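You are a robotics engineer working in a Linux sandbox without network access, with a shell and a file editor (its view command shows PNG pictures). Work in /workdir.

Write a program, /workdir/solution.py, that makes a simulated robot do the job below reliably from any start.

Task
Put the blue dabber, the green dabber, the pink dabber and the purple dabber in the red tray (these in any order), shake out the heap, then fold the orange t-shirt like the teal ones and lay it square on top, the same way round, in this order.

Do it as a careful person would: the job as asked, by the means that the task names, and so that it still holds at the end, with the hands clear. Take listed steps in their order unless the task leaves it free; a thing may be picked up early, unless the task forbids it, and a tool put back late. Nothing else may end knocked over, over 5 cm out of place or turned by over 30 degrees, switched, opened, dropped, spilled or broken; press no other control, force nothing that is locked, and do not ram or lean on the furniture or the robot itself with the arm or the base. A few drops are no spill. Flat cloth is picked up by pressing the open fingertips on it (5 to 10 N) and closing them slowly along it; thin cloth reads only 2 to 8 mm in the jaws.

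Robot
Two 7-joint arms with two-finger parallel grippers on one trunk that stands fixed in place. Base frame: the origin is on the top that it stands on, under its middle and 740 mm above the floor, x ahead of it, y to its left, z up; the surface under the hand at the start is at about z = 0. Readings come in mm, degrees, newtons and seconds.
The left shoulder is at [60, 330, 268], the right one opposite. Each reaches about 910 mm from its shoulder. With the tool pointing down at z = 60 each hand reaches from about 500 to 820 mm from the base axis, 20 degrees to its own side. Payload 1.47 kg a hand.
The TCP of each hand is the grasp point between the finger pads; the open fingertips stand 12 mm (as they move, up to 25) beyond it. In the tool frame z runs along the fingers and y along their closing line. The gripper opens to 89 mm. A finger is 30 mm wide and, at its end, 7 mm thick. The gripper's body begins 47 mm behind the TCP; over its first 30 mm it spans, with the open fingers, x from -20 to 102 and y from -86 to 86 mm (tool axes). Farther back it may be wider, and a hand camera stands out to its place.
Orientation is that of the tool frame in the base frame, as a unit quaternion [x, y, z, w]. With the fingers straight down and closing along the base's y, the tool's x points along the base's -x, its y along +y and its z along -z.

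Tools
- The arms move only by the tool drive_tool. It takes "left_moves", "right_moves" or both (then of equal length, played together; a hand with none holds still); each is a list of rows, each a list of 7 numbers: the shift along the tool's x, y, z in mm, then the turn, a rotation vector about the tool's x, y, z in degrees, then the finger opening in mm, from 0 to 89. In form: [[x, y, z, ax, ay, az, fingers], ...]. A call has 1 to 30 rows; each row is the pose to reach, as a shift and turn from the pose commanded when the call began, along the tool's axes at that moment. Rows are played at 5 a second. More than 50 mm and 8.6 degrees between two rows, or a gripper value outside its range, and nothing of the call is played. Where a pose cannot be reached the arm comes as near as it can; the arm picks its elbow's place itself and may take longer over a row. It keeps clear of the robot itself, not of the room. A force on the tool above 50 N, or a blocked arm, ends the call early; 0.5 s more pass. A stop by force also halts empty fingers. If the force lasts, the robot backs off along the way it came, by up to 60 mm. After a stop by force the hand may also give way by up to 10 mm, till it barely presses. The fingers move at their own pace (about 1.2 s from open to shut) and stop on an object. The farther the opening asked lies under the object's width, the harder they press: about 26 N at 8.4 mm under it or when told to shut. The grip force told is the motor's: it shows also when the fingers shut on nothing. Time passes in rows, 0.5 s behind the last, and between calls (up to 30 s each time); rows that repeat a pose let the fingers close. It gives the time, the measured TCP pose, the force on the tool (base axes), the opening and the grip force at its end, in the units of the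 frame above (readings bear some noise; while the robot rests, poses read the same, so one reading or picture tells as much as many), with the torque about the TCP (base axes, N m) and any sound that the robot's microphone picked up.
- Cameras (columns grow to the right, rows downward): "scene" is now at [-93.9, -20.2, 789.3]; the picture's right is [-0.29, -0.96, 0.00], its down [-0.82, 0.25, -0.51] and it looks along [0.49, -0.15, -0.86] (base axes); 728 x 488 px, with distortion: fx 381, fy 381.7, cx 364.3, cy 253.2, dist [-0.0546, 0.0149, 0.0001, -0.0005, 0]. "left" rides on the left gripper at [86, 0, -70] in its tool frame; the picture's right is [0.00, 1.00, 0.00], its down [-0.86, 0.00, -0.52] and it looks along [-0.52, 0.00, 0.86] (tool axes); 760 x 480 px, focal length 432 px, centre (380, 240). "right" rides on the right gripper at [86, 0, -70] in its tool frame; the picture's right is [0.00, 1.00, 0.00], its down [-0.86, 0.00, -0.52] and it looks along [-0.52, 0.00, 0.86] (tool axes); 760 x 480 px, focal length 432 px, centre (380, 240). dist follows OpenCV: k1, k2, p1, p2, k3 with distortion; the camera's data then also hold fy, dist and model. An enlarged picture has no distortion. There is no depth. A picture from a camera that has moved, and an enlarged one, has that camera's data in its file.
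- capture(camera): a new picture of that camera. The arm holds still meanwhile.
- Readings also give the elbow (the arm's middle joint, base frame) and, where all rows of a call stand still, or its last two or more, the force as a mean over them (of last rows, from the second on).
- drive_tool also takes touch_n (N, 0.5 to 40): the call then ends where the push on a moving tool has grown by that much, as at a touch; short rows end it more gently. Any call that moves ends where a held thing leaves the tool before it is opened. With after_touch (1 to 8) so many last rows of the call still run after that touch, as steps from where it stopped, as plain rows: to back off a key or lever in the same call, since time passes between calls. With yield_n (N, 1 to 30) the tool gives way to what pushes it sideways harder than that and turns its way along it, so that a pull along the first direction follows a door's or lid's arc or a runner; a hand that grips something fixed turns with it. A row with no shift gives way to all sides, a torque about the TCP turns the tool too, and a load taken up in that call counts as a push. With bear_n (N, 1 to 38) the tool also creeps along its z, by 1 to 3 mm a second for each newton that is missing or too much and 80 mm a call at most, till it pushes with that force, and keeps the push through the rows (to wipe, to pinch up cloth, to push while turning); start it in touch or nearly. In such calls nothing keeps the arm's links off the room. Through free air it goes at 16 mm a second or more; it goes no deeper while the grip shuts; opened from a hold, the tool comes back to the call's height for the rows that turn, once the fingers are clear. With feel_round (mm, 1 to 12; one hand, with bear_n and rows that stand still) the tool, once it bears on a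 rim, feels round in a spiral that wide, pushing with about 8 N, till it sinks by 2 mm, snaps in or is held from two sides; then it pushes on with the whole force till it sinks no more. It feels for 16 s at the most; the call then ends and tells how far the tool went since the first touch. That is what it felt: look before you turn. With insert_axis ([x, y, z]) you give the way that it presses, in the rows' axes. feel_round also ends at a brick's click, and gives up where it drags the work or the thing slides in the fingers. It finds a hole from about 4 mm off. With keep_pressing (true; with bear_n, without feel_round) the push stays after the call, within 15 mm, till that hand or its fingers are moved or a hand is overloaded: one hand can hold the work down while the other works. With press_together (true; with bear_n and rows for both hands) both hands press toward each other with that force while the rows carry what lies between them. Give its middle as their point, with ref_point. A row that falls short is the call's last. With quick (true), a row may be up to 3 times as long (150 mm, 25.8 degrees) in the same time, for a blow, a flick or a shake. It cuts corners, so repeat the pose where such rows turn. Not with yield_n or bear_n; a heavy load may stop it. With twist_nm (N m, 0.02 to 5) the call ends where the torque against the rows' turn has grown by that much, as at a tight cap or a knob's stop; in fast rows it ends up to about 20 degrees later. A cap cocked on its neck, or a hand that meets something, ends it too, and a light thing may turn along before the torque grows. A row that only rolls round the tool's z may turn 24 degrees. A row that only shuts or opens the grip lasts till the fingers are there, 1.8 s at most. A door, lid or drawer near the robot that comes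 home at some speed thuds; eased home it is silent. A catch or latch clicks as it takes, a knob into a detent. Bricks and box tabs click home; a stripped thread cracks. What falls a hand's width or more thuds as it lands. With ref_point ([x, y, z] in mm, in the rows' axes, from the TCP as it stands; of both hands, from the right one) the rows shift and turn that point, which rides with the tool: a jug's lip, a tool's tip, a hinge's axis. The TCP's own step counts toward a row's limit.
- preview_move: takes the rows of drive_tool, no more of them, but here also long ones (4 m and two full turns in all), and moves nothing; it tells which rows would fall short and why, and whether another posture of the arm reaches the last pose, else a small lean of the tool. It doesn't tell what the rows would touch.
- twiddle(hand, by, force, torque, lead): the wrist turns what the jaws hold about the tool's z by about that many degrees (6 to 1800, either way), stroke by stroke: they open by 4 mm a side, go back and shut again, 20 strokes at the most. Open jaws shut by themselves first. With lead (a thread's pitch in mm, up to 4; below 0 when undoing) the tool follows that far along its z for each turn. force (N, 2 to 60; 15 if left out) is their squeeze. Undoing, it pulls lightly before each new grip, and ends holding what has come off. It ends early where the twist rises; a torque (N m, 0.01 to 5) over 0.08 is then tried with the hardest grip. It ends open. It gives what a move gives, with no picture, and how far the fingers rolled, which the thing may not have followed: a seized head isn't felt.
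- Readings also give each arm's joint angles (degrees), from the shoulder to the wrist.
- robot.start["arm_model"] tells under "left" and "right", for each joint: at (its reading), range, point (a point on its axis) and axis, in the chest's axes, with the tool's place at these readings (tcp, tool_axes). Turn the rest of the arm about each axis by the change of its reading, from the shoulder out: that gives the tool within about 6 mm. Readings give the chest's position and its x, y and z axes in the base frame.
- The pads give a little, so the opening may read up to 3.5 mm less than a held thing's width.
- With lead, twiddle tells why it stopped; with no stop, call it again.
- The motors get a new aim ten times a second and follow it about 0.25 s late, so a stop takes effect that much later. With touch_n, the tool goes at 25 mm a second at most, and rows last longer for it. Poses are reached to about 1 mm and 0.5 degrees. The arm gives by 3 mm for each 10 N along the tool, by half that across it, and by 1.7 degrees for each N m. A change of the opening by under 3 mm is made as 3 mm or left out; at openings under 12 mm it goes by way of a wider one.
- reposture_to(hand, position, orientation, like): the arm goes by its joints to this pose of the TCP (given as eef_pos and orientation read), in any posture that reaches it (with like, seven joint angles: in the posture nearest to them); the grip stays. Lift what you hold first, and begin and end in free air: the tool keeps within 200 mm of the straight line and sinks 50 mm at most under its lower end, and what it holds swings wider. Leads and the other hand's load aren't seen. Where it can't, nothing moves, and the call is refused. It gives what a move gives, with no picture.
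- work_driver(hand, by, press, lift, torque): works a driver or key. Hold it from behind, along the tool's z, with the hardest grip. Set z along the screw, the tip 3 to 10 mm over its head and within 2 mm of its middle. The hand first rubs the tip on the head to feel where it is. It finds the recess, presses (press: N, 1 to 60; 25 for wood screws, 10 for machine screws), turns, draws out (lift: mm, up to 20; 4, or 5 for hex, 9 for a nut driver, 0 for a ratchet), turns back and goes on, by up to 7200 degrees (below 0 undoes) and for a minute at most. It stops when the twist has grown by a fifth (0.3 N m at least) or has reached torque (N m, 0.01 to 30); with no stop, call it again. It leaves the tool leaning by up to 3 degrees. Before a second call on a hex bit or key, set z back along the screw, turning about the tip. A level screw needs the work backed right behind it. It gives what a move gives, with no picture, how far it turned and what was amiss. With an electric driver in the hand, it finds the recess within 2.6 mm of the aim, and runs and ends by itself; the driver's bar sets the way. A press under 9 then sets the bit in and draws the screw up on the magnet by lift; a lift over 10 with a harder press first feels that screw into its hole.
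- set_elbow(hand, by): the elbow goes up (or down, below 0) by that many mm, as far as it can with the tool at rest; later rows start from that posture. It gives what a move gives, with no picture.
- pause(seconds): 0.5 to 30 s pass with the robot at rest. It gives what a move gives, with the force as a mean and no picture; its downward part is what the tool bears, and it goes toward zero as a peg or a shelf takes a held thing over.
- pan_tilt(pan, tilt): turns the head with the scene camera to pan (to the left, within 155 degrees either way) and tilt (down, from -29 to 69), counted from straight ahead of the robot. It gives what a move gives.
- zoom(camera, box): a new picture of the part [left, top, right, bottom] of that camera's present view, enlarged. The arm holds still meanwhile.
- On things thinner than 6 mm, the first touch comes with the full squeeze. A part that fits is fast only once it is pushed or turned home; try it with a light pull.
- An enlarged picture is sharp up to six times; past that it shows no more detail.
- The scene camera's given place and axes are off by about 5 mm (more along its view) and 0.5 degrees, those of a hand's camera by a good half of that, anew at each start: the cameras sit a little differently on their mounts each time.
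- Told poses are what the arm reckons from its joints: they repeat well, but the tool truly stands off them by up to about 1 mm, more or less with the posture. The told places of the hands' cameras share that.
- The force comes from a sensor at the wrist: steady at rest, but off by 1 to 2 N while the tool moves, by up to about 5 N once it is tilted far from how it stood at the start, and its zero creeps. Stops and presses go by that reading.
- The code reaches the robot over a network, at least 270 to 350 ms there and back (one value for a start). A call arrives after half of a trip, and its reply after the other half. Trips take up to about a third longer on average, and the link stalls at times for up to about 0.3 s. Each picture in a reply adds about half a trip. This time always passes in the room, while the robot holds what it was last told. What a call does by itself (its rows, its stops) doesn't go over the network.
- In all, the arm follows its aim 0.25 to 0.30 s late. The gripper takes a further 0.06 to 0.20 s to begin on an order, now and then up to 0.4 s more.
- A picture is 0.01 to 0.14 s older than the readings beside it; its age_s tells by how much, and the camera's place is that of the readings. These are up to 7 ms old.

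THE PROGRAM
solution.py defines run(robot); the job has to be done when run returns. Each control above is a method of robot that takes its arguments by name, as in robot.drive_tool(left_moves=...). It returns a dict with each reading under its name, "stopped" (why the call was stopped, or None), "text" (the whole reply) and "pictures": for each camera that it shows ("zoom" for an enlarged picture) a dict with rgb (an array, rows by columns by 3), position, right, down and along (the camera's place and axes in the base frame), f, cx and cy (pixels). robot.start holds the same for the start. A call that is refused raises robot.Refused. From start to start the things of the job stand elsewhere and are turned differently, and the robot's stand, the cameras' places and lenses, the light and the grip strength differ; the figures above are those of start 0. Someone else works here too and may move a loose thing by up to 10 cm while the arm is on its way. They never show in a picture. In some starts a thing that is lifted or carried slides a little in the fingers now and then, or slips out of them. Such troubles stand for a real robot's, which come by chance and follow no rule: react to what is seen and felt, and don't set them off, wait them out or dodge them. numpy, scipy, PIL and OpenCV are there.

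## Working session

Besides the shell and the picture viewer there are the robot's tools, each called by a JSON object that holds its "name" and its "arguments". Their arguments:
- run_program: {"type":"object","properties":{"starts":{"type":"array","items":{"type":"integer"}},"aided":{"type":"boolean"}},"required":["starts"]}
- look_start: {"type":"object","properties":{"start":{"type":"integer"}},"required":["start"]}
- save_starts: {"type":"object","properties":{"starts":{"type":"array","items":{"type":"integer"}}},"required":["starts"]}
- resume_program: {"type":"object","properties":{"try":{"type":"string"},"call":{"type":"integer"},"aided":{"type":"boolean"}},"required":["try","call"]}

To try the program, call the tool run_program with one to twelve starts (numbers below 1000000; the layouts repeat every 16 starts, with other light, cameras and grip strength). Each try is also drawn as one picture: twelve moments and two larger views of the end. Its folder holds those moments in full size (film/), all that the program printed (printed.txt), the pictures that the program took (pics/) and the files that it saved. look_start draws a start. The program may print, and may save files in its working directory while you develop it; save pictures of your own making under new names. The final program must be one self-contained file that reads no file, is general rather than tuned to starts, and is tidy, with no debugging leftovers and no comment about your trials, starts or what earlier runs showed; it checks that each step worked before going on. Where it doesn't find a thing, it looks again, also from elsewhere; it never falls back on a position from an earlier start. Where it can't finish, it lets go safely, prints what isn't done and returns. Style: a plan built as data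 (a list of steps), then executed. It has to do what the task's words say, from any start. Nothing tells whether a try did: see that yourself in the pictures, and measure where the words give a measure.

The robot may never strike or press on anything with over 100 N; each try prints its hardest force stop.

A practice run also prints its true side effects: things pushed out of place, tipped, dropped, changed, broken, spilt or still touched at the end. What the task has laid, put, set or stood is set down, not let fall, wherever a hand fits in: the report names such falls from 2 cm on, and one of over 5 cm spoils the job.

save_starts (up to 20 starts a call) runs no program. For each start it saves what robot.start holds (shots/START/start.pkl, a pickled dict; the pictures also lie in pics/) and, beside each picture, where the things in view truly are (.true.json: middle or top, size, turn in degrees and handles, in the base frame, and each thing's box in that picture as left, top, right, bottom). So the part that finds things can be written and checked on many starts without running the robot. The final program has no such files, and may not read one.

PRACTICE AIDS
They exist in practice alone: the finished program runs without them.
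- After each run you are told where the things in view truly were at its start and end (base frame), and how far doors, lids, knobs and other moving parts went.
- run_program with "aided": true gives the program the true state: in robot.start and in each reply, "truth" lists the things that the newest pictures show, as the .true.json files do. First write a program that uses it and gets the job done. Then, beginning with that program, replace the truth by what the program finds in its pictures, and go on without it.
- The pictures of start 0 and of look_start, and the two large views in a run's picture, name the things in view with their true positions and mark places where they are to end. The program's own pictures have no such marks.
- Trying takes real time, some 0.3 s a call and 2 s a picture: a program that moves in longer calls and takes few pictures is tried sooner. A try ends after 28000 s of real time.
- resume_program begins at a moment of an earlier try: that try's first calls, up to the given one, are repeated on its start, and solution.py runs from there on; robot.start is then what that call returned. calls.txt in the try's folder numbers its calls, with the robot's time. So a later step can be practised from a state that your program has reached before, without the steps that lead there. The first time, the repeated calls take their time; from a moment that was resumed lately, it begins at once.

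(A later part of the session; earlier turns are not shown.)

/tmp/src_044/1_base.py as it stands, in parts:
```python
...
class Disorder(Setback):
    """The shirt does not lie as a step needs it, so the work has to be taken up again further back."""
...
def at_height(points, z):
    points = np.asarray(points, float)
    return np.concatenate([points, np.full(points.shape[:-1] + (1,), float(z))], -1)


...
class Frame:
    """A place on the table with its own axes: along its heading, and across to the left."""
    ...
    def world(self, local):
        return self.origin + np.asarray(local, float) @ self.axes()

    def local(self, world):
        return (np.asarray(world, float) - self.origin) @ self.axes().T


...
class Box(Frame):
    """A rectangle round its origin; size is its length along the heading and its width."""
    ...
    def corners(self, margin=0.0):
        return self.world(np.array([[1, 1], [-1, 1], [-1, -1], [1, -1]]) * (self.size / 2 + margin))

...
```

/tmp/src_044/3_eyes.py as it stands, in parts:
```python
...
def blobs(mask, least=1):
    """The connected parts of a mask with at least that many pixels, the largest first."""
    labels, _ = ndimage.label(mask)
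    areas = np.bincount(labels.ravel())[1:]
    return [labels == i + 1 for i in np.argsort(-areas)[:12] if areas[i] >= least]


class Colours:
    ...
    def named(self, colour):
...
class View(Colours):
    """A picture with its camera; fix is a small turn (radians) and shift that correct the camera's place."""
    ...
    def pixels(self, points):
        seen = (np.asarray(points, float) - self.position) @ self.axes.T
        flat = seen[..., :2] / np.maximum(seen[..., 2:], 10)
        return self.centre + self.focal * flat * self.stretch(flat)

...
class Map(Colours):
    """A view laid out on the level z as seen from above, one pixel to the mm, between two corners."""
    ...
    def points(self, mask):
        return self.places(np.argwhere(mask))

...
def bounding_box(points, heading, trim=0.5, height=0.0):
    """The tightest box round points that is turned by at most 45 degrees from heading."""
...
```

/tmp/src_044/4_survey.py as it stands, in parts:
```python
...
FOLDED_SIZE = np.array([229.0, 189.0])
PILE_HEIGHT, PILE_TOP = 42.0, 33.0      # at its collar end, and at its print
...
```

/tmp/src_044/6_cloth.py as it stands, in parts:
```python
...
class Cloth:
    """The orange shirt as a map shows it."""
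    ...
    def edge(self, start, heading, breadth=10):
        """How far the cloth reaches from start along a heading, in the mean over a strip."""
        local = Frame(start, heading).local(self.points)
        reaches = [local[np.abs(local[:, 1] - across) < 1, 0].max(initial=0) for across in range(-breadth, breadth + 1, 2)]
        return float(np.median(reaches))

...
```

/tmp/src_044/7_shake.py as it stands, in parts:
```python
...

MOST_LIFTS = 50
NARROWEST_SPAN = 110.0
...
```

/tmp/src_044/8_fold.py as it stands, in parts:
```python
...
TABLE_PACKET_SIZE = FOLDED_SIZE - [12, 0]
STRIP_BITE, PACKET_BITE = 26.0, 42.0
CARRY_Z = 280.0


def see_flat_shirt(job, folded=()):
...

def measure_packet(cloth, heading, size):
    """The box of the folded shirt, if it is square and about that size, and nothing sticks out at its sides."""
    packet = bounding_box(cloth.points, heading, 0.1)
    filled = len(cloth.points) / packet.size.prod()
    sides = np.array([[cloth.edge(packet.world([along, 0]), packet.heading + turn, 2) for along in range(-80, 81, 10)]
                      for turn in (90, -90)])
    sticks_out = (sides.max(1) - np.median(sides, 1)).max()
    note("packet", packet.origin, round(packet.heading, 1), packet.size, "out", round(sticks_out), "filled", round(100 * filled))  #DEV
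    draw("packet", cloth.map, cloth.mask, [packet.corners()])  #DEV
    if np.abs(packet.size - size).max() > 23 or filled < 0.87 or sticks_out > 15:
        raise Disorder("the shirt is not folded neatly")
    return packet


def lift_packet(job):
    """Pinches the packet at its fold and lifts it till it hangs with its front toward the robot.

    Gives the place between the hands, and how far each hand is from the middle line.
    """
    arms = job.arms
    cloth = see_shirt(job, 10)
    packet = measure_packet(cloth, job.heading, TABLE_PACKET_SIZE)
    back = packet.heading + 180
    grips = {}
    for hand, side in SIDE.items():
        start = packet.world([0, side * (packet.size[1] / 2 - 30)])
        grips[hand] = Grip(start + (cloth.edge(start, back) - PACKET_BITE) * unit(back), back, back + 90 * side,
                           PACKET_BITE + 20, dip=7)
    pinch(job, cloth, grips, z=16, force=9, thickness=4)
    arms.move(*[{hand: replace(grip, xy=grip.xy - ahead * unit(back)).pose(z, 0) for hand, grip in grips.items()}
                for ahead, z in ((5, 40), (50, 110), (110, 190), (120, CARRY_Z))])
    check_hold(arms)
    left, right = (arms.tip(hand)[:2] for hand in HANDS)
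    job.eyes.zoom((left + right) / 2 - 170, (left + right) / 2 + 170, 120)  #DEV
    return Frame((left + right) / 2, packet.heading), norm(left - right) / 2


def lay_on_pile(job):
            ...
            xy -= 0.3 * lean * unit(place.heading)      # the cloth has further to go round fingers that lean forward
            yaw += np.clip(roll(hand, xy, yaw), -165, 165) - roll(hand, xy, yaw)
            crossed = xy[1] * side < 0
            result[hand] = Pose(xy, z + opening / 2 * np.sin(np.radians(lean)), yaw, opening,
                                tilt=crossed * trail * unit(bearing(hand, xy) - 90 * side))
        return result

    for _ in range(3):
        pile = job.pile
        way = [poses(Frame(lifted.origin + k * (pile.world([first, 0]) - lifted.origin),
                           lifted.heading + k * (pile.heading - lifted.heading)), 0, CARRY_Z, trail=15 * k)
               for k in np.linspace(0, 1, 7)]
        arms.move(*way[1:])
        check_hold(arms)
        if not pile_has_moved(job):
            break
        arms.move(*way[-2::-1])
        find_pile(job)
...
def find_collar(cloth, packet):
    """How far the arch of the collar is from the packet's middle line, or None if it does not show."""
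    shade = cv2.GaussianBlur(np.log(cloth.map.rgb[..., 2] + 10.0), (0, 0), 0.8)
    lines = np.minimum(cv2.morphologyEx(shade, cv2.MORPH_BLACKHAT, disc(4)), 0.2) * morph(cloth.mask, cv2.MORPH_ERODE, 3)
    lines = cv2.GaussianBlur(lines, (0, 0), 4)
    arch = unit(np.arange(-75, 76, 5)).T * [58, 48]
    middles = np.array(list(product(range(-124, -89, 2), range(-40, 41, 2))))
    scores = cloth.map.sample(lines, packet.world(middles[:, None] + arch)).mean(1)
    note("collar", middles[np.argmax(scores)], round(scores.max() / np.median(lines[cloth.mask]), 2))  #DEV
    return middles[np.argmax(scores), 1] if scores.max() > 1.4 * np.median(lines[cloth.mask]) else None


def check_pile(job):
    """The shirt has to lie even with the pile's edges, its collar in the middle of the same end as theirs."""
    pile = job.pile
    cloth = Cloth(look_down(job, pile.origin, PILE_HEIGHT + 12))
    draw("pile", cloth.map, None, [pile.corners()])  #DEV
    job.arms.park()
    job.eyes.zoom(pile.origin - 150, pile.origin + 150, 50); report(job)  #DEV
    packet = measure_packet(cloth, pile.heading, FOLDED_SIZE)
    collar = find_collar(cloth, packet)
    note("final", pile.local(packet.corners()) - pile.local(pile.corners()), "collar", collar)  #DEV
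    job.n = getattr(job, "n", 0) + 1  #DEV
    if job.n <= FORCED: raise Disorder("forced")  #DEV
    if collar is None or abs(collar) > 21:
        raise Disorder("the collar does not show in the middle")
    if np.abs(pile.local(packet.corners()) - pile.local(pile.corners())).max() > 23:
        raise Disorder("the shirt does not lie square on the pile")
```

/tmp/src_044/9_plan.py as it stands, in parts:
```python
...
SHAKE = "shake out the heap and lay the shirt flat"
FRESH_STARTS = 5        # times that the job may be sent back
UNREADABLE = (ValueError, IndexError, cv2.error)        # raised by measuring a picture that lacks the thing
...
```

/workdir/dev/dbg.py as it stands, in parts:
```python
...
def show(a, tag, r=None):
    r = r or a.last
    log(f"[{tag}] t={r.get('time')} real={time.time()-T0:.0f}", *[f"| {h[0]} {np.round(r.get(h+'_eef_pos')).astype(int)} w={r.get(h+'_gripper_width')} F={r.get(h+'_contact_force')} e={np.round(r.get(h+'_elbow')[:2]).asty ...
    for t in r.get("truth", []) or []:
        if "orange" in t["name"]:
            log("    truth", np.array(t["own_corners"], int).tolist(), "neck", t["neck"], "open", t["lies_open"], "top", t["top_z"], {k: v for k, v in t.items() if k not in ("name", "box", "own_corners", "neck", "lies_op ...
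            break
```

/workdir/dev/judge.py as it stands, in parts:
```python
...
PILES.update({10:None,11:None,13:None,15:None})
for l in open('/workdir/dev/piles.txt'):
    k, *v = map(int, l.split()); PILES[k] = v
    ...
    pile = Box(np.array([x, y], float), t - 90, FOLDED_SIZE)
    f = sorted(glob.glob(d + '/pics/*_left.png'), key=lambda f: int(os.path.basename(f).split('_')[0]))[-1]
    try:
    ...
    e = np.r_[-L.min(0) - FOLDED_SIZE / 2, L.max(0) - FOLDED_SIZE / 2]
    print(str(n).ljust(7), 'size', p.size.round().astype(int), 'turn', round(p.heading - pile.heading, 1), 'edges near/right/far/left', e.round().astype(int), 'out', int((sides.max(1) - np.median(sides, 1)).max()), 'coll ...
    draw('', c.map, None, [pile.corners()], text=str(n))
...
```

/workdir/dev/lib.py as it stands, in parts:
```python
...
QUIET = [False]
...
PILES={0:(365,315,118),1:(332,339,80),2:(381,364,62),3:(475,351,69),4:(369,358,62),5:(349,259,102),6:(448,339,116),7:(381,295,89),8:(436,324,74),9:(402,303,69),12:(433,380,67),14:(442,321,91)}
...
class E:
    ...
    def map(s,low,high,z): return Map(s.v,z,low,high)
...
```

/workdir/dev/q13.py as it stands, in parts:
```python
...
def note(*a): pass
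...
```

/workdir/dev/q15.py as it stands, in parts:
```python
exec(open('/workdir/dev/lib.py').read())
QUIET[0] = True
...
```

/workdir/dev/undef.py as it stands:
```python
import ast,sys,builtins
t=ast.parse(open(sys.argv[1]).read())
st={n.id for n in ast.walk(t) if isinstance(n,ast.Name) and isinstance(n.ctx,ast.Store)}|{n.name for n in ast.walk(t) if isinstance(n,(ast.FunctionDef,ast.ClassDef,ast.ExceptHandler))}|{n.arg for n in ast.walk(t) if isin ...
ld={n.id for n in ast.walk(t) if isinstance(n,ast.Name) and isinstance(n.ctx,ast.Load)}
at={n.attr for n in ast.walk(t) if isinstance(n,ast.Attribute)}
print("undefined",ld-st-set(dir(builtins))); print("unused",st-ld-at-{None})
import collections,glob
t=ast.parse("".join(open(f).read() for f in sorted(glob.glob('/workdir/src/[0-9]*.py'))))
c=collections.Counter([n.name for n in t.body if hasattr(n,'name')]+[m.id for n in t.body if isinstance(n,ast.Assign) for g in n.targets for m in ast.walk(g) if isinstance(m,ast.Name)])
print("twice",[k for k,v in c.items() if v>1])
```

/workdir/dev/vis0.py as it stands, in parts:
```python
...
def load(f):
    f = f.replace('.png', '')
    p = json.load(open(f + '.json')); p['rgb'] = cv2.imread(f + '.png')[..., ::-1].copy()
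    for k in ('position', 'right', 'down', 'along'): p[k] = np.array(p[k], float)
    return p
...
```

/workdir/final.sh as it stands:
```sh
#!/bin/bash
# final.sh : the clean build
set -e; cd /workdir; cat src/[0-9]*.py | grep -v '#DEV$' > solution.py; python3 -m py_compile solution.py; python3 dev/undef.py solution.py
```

View /workdir/pics/a.png

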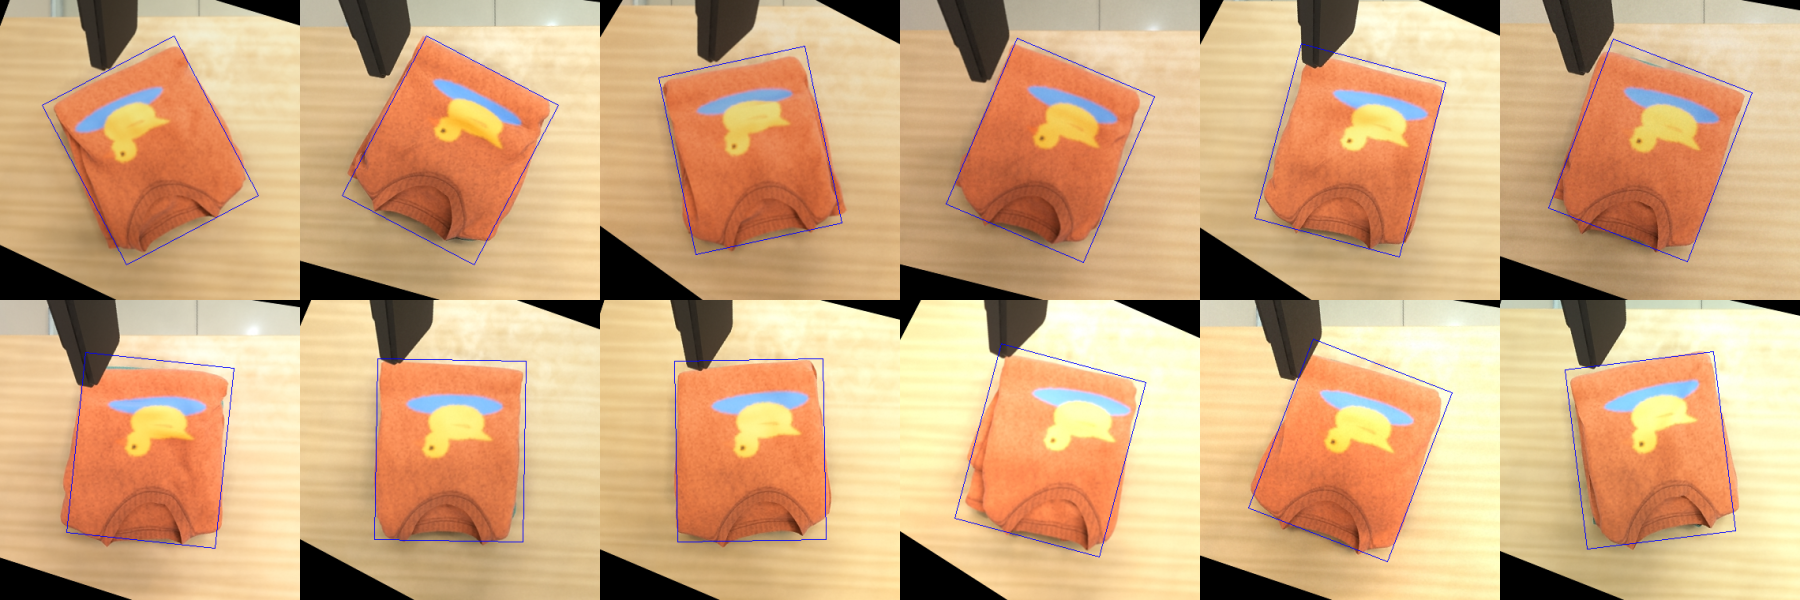

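View /workdir/runs/044_start200000/film.png

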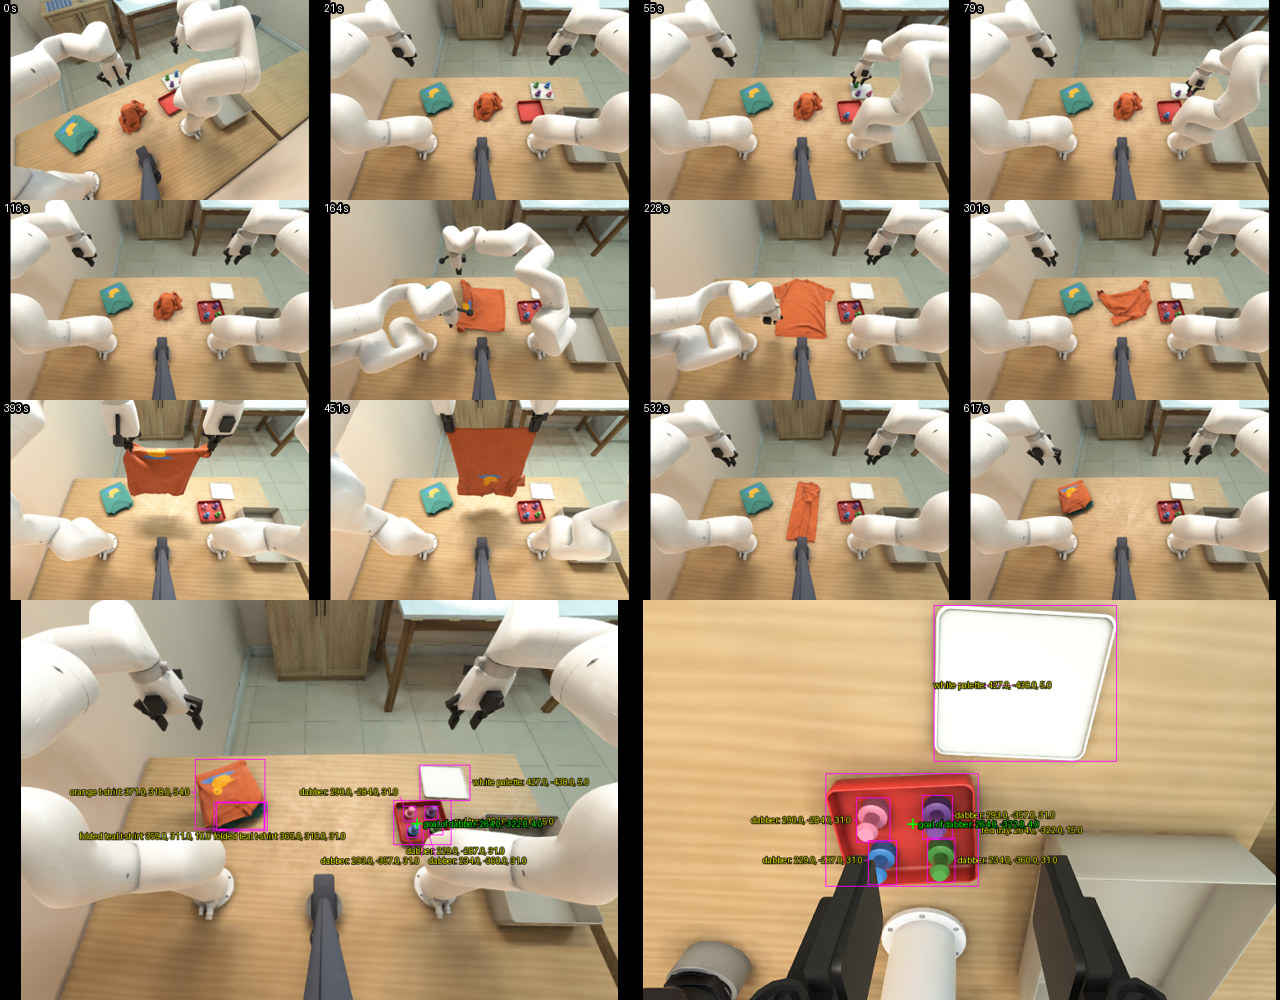

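```bash
cd /workdir; cat > dev/close.py <<'EOF'
exec(open('/workdir/dev/lib.py').read())
QUIET[0] = True
for l in open('/workdir/dev/piles.txt'):
    k, *v = map(int, l.split()); PILES[k] = v
out = []
for name in sys.argv[1:]:
    d = '/workdir/runs/' + name; n = int(d.split('start')[-1]); x, y, t = PILES[n % 16]
    pile = Box(np.array([x, y], float), t - 90, FOLDED_SIZE)
    f = sorted(glob.glob(d + '/pics/*_left.png'), key=lambda f: int(os.path.basename(f).split('_')[0]))[-1]
    v = View(load(f)); s = 2.4
    a, c = np.meshgrid(np.arange(135, -135, -1 / s), np.arange(120, -120, -1 / s), indexing='ij')
    src = v.pixels(at_height(pile.world(np.stack([a, c], -1)), 54)).astype(np.float32)
    im = cv2.remap(v.rgb, src[..., 0], src[..., 1], cv2.INTER_CUBIC)
    im = np.clip((im / 255.) ** 1.6 * 255, 0, 255).astype(np.uint8)
    for k in range(-110, 111, 10):
        u = int((120 - k) * s)
        for r in (20, 200, 380, 520): cv2.line(im, (u, r - 4), (u, r + 4), (0, 0, 255), 1)
        if k % 20 == 0: cv2.putText(im, str(k), (u - 10, 12), 0, 0.35, (0, 0, 255), 1)
    cv2.rectangle(im, (int(25.5 * s), int(20.5 * s)), (int(214.5 * s), int(249.5 * s)), (0, 120, 120), 1)
    out.append(im)
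cv2.imwrite('/workdir/pics/b.png', np.hstack(out)[..., ::-1])
EOF
python3 dev/close.py 044_start290015 044_start200000 044_start220005
```

```text
(no output)
```

View /workdir/pics/b.png

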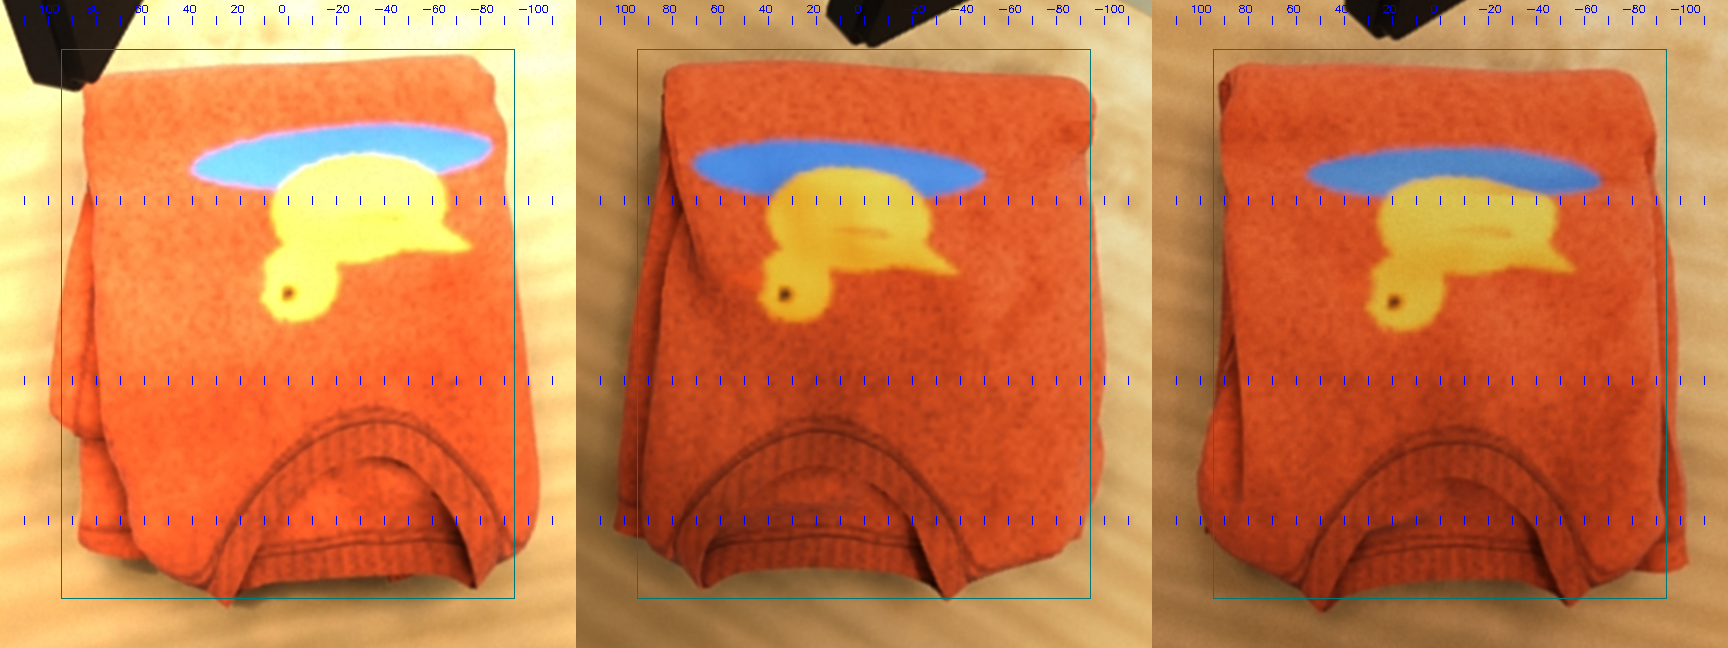

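```bash
cd /workdir; cat > dev/strict.py <<'EOF'
exec(open('/workdir/dev/lib.py').read())
QUIET[0] = True
for l in open('/workdir/dev/piles.txt'):
    k, *v = map(int, l.split()); PILES[k] = v
rows = []
for r in sys.argv[1:]:
  for d in sorted(glob.glob(f'/workdir/runs/{r}_*')):
    n = int(d.split('start')[-1]); x, y, t = PILES[n % 16]
    pile = Box(np.array([x, y], float), t - 90, FOLDED_SIZE)
    f = sorted(glob.glob(d + '/pics/*_left.png'), key=lambda f: int(os.path.basename(f).split('_')[0]))[-1]
    v = View(load(f)); c = Cloth(Map(v, PILE_HEIGHT + 12, pile.origin - 190, pile.origin + 190))
    p = bounding_box(c.points, pile.heading, 0.1); L = pile.local(c.points)
    sides = np.array([[c.edge(p.world([a, 0]), p.heading + turn, 2) for a in range(-100, 81, 10)] for turn in (90, -90)])
    flare = sides.max(1) - np.median(sides[:, -4:], 1)
    over = np.r_[-L.min(0) - FOLDED_SIZE / 2, L.max(0) - FOLDED_SIZE / 2].max()
    water = blobs(c.map.named('blue') & c.mask, 300)
    wl = p.local(c.map.points(np.any(water, 0)))[:, 1]
    s = 1.05
    a, cc = np.meshgrid(np.arange(130, -135, -1 / s), np.arange(115, -115, -1 / s), indexing='ij')
    src = v.pixels(at_height(pile.world(np.stack([a, cc], -1)), 54)).astype(np.float32)
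    im = cv2.remap(v.rgb, src[..., 0], src[..., 1], cv2.INTER_CUBIC); im = np.clip((im / 255.) ** 1.6 * 255, 0, 255).astype(np.uint8)
    cv2.putText(im, f'{n} {flare.round().astype(int)}', (2, 12), 0, 0.45, (0, 0, 255), 1)
    rows.append((flare.max(), n, flare.round().astype(int), round(p.size[1]), round(over), find_collar(c, p), find_collar(c, Frame(p.origin, pile.heading)), round((wl.min() + wl.max()) / 2), round(p.heading - pile.heading, 1), im))
rows.sort(key=lambda r: -r[0])
for r in rows: print(r[1], 'flare', r[2], 'w', r[3], 'over', r[4], 'collar', r[5], r[6], 'print', r[7], 'turn', r[8])
ims = [r[-1] for r in rows][:21]; ims += [ims[0] * 0] * (-len(ims) % 7)
cv2.imwrite('/workdir/pics/b.png', np.vstack([np.hstack(ims[i:i + 7]) for i in range(0, len(ims), 7)])[..., ::-1])
EOF
python3 dev/strict.py 036 039 044
```

```text
290015 flare [20  6] w 196 over 10 collar -16 -24 print -28 turn 4.0
260011 flare [19  3] w 201 over 12 collar 0 -8 print -15 turn 4.2
2000 flare [18  2] w 202 over 9 collar -4 -8 print -16 turn 2.2
52003 flare [18  3] w 195 over 9 collar 8 4 print -13 turn 1.5
300003 flare [18  2] w 195 over 8 collar -6 -12 print -10 turn 3.2
280014 flare [15  6] w 195 over 7 collar -10 -12 print -21 turn 4.5
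220005 flare [ 9 15] w 200 over 8 collar -2 0 print -3 turn -0.8
95009 flare [14  7] w 194 over 10 collar -16 -16 print -17 turn 0.0
25005 flare [10 14] w 195 over 12 collar 4 -2 print -7 turn 2.5
200000 flare [11 12] w 199 over 10 collar 16 22 print 15 turn -3.0
85014 flare [12  7] w 206 over 13 collar 14 14 print -11 turn -0.8
140014 flare [12  3] w 196 over 13 collar -6 -16 print -25 turn 5.5
75022 flare [11  7] w 186 over 5 collar 6 4 print -12 turn 1.8
55015 flare [ 6 11] w 194 over 7 collar -8 -10 print -9 turn 1.0
15003 flare [11  8] w 194 over 14 collar -4 -2 print -13 turn -0.5
85000 flare [10  9] w 196 over 8 collar 4 0 print 0 turn 1.5
35007 flare [ 2 10] w 198 over 13 collar 20 26 print 12 turn -3.5
65014 flare [10 10] w 205 over 19 collar 2 0 print -14 turn 1.5
210002 flare [ 8 10] w 204 over 9 collar -4 -8 print -5 turn 1.5
118009 flare [ 6 10] w 198 over 8 collar -12 -12 print -8 turn -0.2
45011 flare [9 8] w 190 over 3 collar 16 10 print -11 turn 2.5
41010 flare [3 9] w 191 over 7 collar 0 -4 print -5 turn 2.5
129020 flare [9 6] w 193 over 14 collar 6 2 print -11 turn 2.5
63012 flare [9 6] w 197 over 12 collar -8 -8 print 0 turn 0.5
240015 flare [8 7] w 190 over 8 collar 4 4 print -16 turn 0.0
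30001 flare [8 3] w 184 over 4 collar 18 8 print -11 turn 4.8
115017 flare [8 1] w 180 over 9 collar 0 -8 print -19 turn 4.8
5002 flare [4 7] w 185 over 4 collar 16 14 print -2 turn 0.2
96007 flare [7 3] w 187 over 4 collar -10 -14 print -14 turn 1.5
230012 flare [7 5] w 187 over 4 collar -4 -8 print -11 turn 2.2
105012 flare [6 4] w 199 over 13 collar -4 4 print -4 turn 2.8
310010 flare [6 3] w 185 over 9 collar 6 -4 print -10 turn 4.8
74005 flare [5 3] w 192 over 5 collar 4 2 print -5 turn 0.5
107016 flare [5 1] w 189 over 5 collar -2 2 print -12 turn -1.2
270007 flare [3 2] w 180 over 3 collar -12 10 print -7 turn -1.5
250003 flare [3 2] w 192 over 14 collar 4 -4 print -12 turn 3.5
```

View /workdir/pics/b.png

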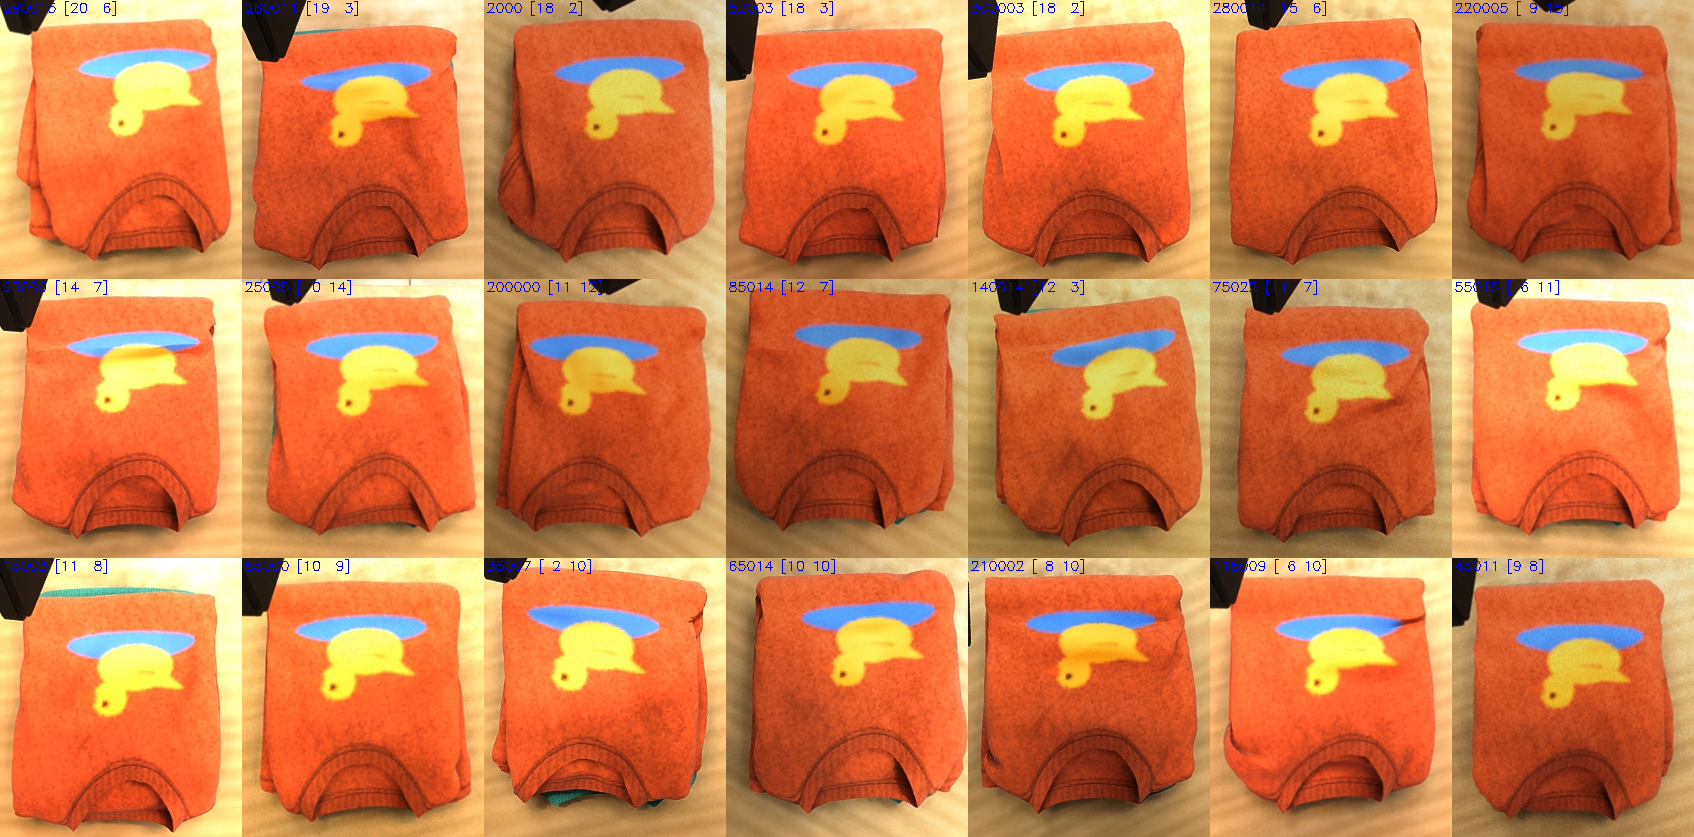

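```bash
cd /workdir; cmp solution.py /tmp/solution_044.py; cat > dev/strict2.py <<'EOF'
exec(open('/workdir/dev/lib.py').read())
QUIET[0] = True
for l in open('/workdir/dev/piles.txt'):
    k, *v = map(int, l.split()); PILES[k] = v
def fl(c, h, end):
    p = bounding_box(c.points, h, 0.1)
    sides = np.array([[c.edge(p.world([a * end, 0]), p.heading + turn, 2) for a in range(-100, 81, 10)] for turn in (90, -90)])
    return (sides.max(1) - np.median(sides[:, -4:], 1)).round().astype(int), (sides.max(1) - np.median(sides, 1)).round().astype(int), p.size.round().astype(int)
rows = []
num = lambda f: int(os.path.basename(f).split('_')[0])
for r in sys.argv[1:]:
  for d in sorted(glob.glob(f'/workdir/runs/{r}_*')):
    n = int(d.split('start')[-1]); x, y, t = PILES[n % 16]
    pile = Box(np.array([x, y], float), t - 90, FOLDED_SIZE)
    f = sorted(glob.glob(d + '/pics/*_left.png'), key=num)[-1]
    z = [g for g in sorted(glob.glob(d + '/pics/*_zoom.png'), key=num) if num(g) < num(f)][-3]
    c = Cloth(Map(View(load(f)), PILE_HEIGHT + 12, pile.origin - 190, pile.origin + 190))
    ct = Cloth(Map(View(load(z)), 10, (30, -340), (680, 340)))
    rows.append((fl(c, pile.heading, 1), n, fl(ct, -5, -1)))
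for a, n, b in sorted(rows, key=lambda r: -r[0][0].max()): print(n, 'pile', *a, 'table', *b)
EOF
python3 dev/strict2.py 036 039 044
```

```text
290015 pile [20  6] [10  3] [219 196] table [10  6] [10  3] [218 187]
260011 pile [19  3] [9 2] [219 201] table [1 2] [2 2] [217 185]
2000 pile [18  2] [15  1] [223 202] table [5 1] [5 1] [212 182]
52003 pile [18  3] [8 2] [217 195] table [1 0] [2 1] [218 183]
300003 pile [18  2] [13  2] [222 195] table [5 2] [3 2] [224 186]
220005 pile [ 9 15] [8 6] [222 200] table [1 5] [4 2] [221 187]
280014 pile [15  6] [7 2] [221 195] table [1 3] [1 3] [218 180]
25005 pile [10 14] [10  4] [220 195] table [4 5] [3 2] [217 181]
95009 pile [14  7] [11  3] [221 194] table [2 3] [3 2] [220 176]
140014 pile [12  3] [7 2] [220 196] table [1 5] [2 3] [222 187]
85014 pile [12  7] [5 2] [224 206] table [1 1] [1 2] [223 190]
200000 pile [11 12] [3 5] [217 199] table [1 1] [2 1] [214 182]
15003 pile [11  8] [4 6] [220 194] table [1 5] [1 2] [230 184]
55015 pile [ 6 11] [4 6] [217 194] table [1 0] [4 1] [219 183]
75022 pile [11  7] [5 3] [217 186] table [2 5] [4 3] [216 179]
118009 pile [ 6 10] [5 4] [218 198] table [1 3] [1 2] [213 186]
35007 pile [ 2 10] [5 5] [218 198] table [6 0] [6 1] [216 184]
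65014 pile [10 10] [6 7] [221 205] table [8 4] [5 2] [224 192]
85000 pile [10  9] [6 6] [222 196] table [1 1] [1 1] [228 181]
210002 pile [ 8 10] [5 4] [220 204] table [0 1] [3 3] [219 186]
129020 pile [9 6] [6 4] [220 193] table [1 5] [3 2] [219 184]
41010 pile [3 9] [2 3] [220 191] table [1 1] [4 3] [224 183]
63012 pile [9 6] [4 3] [219 197] table [1 1] [1 1] [220 183]
45011 pile [9 8] [5 7] [221 190] table [1 2] [2 2] [216 176]
30001 pile [8 3] [3 2] [223 184] table [1 4] [1 2] [209 169]
115017 pile [8 1] [4 1] [216 180] table [2 3] [2 2] [216 175]
240015 pile [8 7] [4 3] [219 190] table [6 2] [4 2] [219 185]
96007 pile [7 3] [5 2] [224 187] table [0 2] [1 2] [221 181]
5002 pile [4 7] [2 3] [218 185] table [1 2] [2 1] [227 184]
230012 pile [7 5] [5 3] [222 187] table [1 5] [1 3] [216 183]
105012 pile [6 4] [5 2] [217 199] table [0 2] [1 5] [218 191]
310010 pile [6 3] [4 2] [222 185] table [0 2] [4 1] [227 174]
107016 pile [5 1] [4 1] [226 189] table [1 1] [2 2] [223 188]
74005 pile [5 3] [4 1] [221 192] table [1 0] [4 2] [216 189]
250003 pile [3 2] [2 2] [225 192] table [2 1] [3 1] [222 187]
270007 pile [3 2] [3 2] [222 180] table [1 1] [2 2] [219 180]
```

```bash
cd /workdir; python3 - <<'EOF'
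def sub(f,a,b):
    t=open(f).read(); assert t.count(a)==1,(f,a,t.count(a)); open(f,'w').write(t.replace(a,b))
f='src/8_fold.py'
sub(f,'''def measure_packet(cloth, heading, size):
    """The box of the folded shirt, if it is square and about that size, and nothing sticks out at its sides."""''',
'''def measure_packet(cloth, heading, size, evenness):
    """The box of the folded shirt, if it is square, about that size, and nothing sticks out by more than evenness."""''')
sub(f,'for along in range(-80, 81, 10)]','for along in range(-100, 101, 10)]')
sub(f,'sticks_out > 15:','sticks_out > evenness:')
sub(f,'measure_packet(cloth, job.heading, TABLE_PACKET_SIZE)','measure_packet(cloth, job.heading, TABLE_PACKET_SIZE, evenness=8)')
sub(f,'measure_packet(cloth, pile.heading, FOLDED_SIZE)','measure_packet(cloth, pile.heading, FOLDED_SIZE, evenness=12)')
sub(f,'''    """How far the arch of the collar is from the packet's middle line, or None if it does not show."""''',
'''    """The middle of the collar, found by its arch at the packet's near end, or None if it does not show."""''')
sub(f,'return middles[np.argmax(scores), 1] if','return packet.world(middles[np.argmax(scores)]) if')
sub(f,'''    if collar is None or abs(collar) > 21:
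        raise Disorder("the collar does not show in the middle")
    if np.abs(pile.local(packet.corners()) - pile.local(pile.corners())).max() > 23:
''','''    middle_lines = (packet, Frame(packet.origin, pile.heading))
    if collar is None or max(abs(line.local(collar)[1]) for line in middle_lines) > 21:
        raise Disorder("the collar does not show in the middle")
    overhang = (np.abs(pile.local(cloth.outline)) - pile.size / 2).max()
    if overhang > 16 or np.abs(pile.local(packet.corners()) - pile.local(pile.corners())).max() > 23:
''')
sub(f,'''CARRY_Z = 280.0
''','''CARRY_Z = 280.0
DRAPE_TWIST = 1.5       # the packet turns this far to the left as it is draped on the pile
''')
sub(f,'''        pile = job.pile
        way = [''','''        pile = replace(job.pile, heading=job.pile.heading - DRAPE_TWIST)
        way = [''')
sub('src/9_plan.py','FRESH_STARTS = 5 ','FRESH_STARTS = 6 ')
sub('src/7_shake.py','MOST_LIFTS = 50','MOST_LIFTS = 60')
t=open('dev/judge.py').read()
t=t.replace("'collar', find_collar(c, p))","'collar', [round(q.local(find_collar(c, p))[1]) for q in (p, Frame(p.origin, pile.heading), pile)])").replace('range(-80, 81, 10)','range(-100, 101, 10)')
open('dev/judge.py','w').write(t)
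t=open('dev/strict.py').read()
t=t.replace("find_collar(c, p), find_collar(c, Frame(p.origin, pile.heading))","round(p.local(find_collar(c, p))[1]), round(Frame(p.origin, pile.heading).local(find_collar(c, p))[1])")
open('dev/strict.py','w').write(t)
EOF
./final.sh; cat > dev/accept.py <<'EOF'
exec(open('/workdir/dev/lib.py').read())
QUIET[0] = True
import importlib, types
sys.path.insert(0, '/workdir'); import solution as S
for l in open('/workdir/dev/piles.txt'):
    k, *v = map(int, l.split()); PILES[k] = v
num = lambda f: int(os.path.basename(f).split('_')[0])
ok = 0
for r in sys.argv[1:]:
  for d in sorted(glob.glob(f'/workdir/runs/{r}_*')):
    n = int(d.split('start')[-1]); x, y, t = PILES[n % 16]
    pile = S.Box(np.array([x, y], float), t - 90, FOLDED_SIZE)
    f = sorted(glob.glob(d + '/pics/*_left.png'), key=num)[-1]
    z = [g for g in sorted(glob.glob(d + '/pics/*_zoom.png'), key=num) if num(g) < num(f)][-3]
    S.look_down = lambda job, xy, h: S.Map(S.View(load(f)), h, xy - 190, xy + 190)
    job = types.SimpleNamespace(pile=pile, arms=types.SimpleNamespace(park=lambda: None))
    res = []
    for fn in (lambda: S.measure_packet(S.Cloth(S.Map(S.View(load(z)), 10, (30, -340), (680, 340))), -5, S.TABLE_PACKET_SIZE, 8), lambda: S.check_pile(job)):
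        try: fn(); res.append('ok')
        except S.Setback as e: res.append(str(e))
    if res == ['ok', 'ok']: ok += 1
    else: print(n, res)
print(ok, 'accepted')
EOF
python3 dev/accept.py 036 039 044
```

```text
undefined set()
unused {'run', '_'}
twice []
2000 ['ok', 'the shirt is not folded neatly']
35007 ['ok', 'the collar does not show in the middle']
65014 ['ok', 'the shirt does not lie square on the pile']
200000 ['ok', 'the collar does not show in the middle']
290015 ['the shirt is not folded neatly', 'the collar does not show in the middle']
300003 ['ok', 'the shirt is not folded neatly']
30 accepted
```

```bash
cd /workdir; ./final.sh; cp solution.py /tmp/solution_045.py; rm -rf /tmp/src_045; cp -r src /tmp/src_045; grep -c "DEV\|note(\|FORCED" solution.py; for n in 320001 330004 340006 350008 360009 370013 380015 390000 410007 420003 430011 440002; do echo -n "$n:$((n%16)) "; done
```

```text
undefined set()
unused {'_', 'run'}
twice []
0
320001:1 330004:4 340006:6 350008:8 360009:9 370013:13 380015:15 390000:0 410007:7 420003:3 430011:11 440002:2 
```

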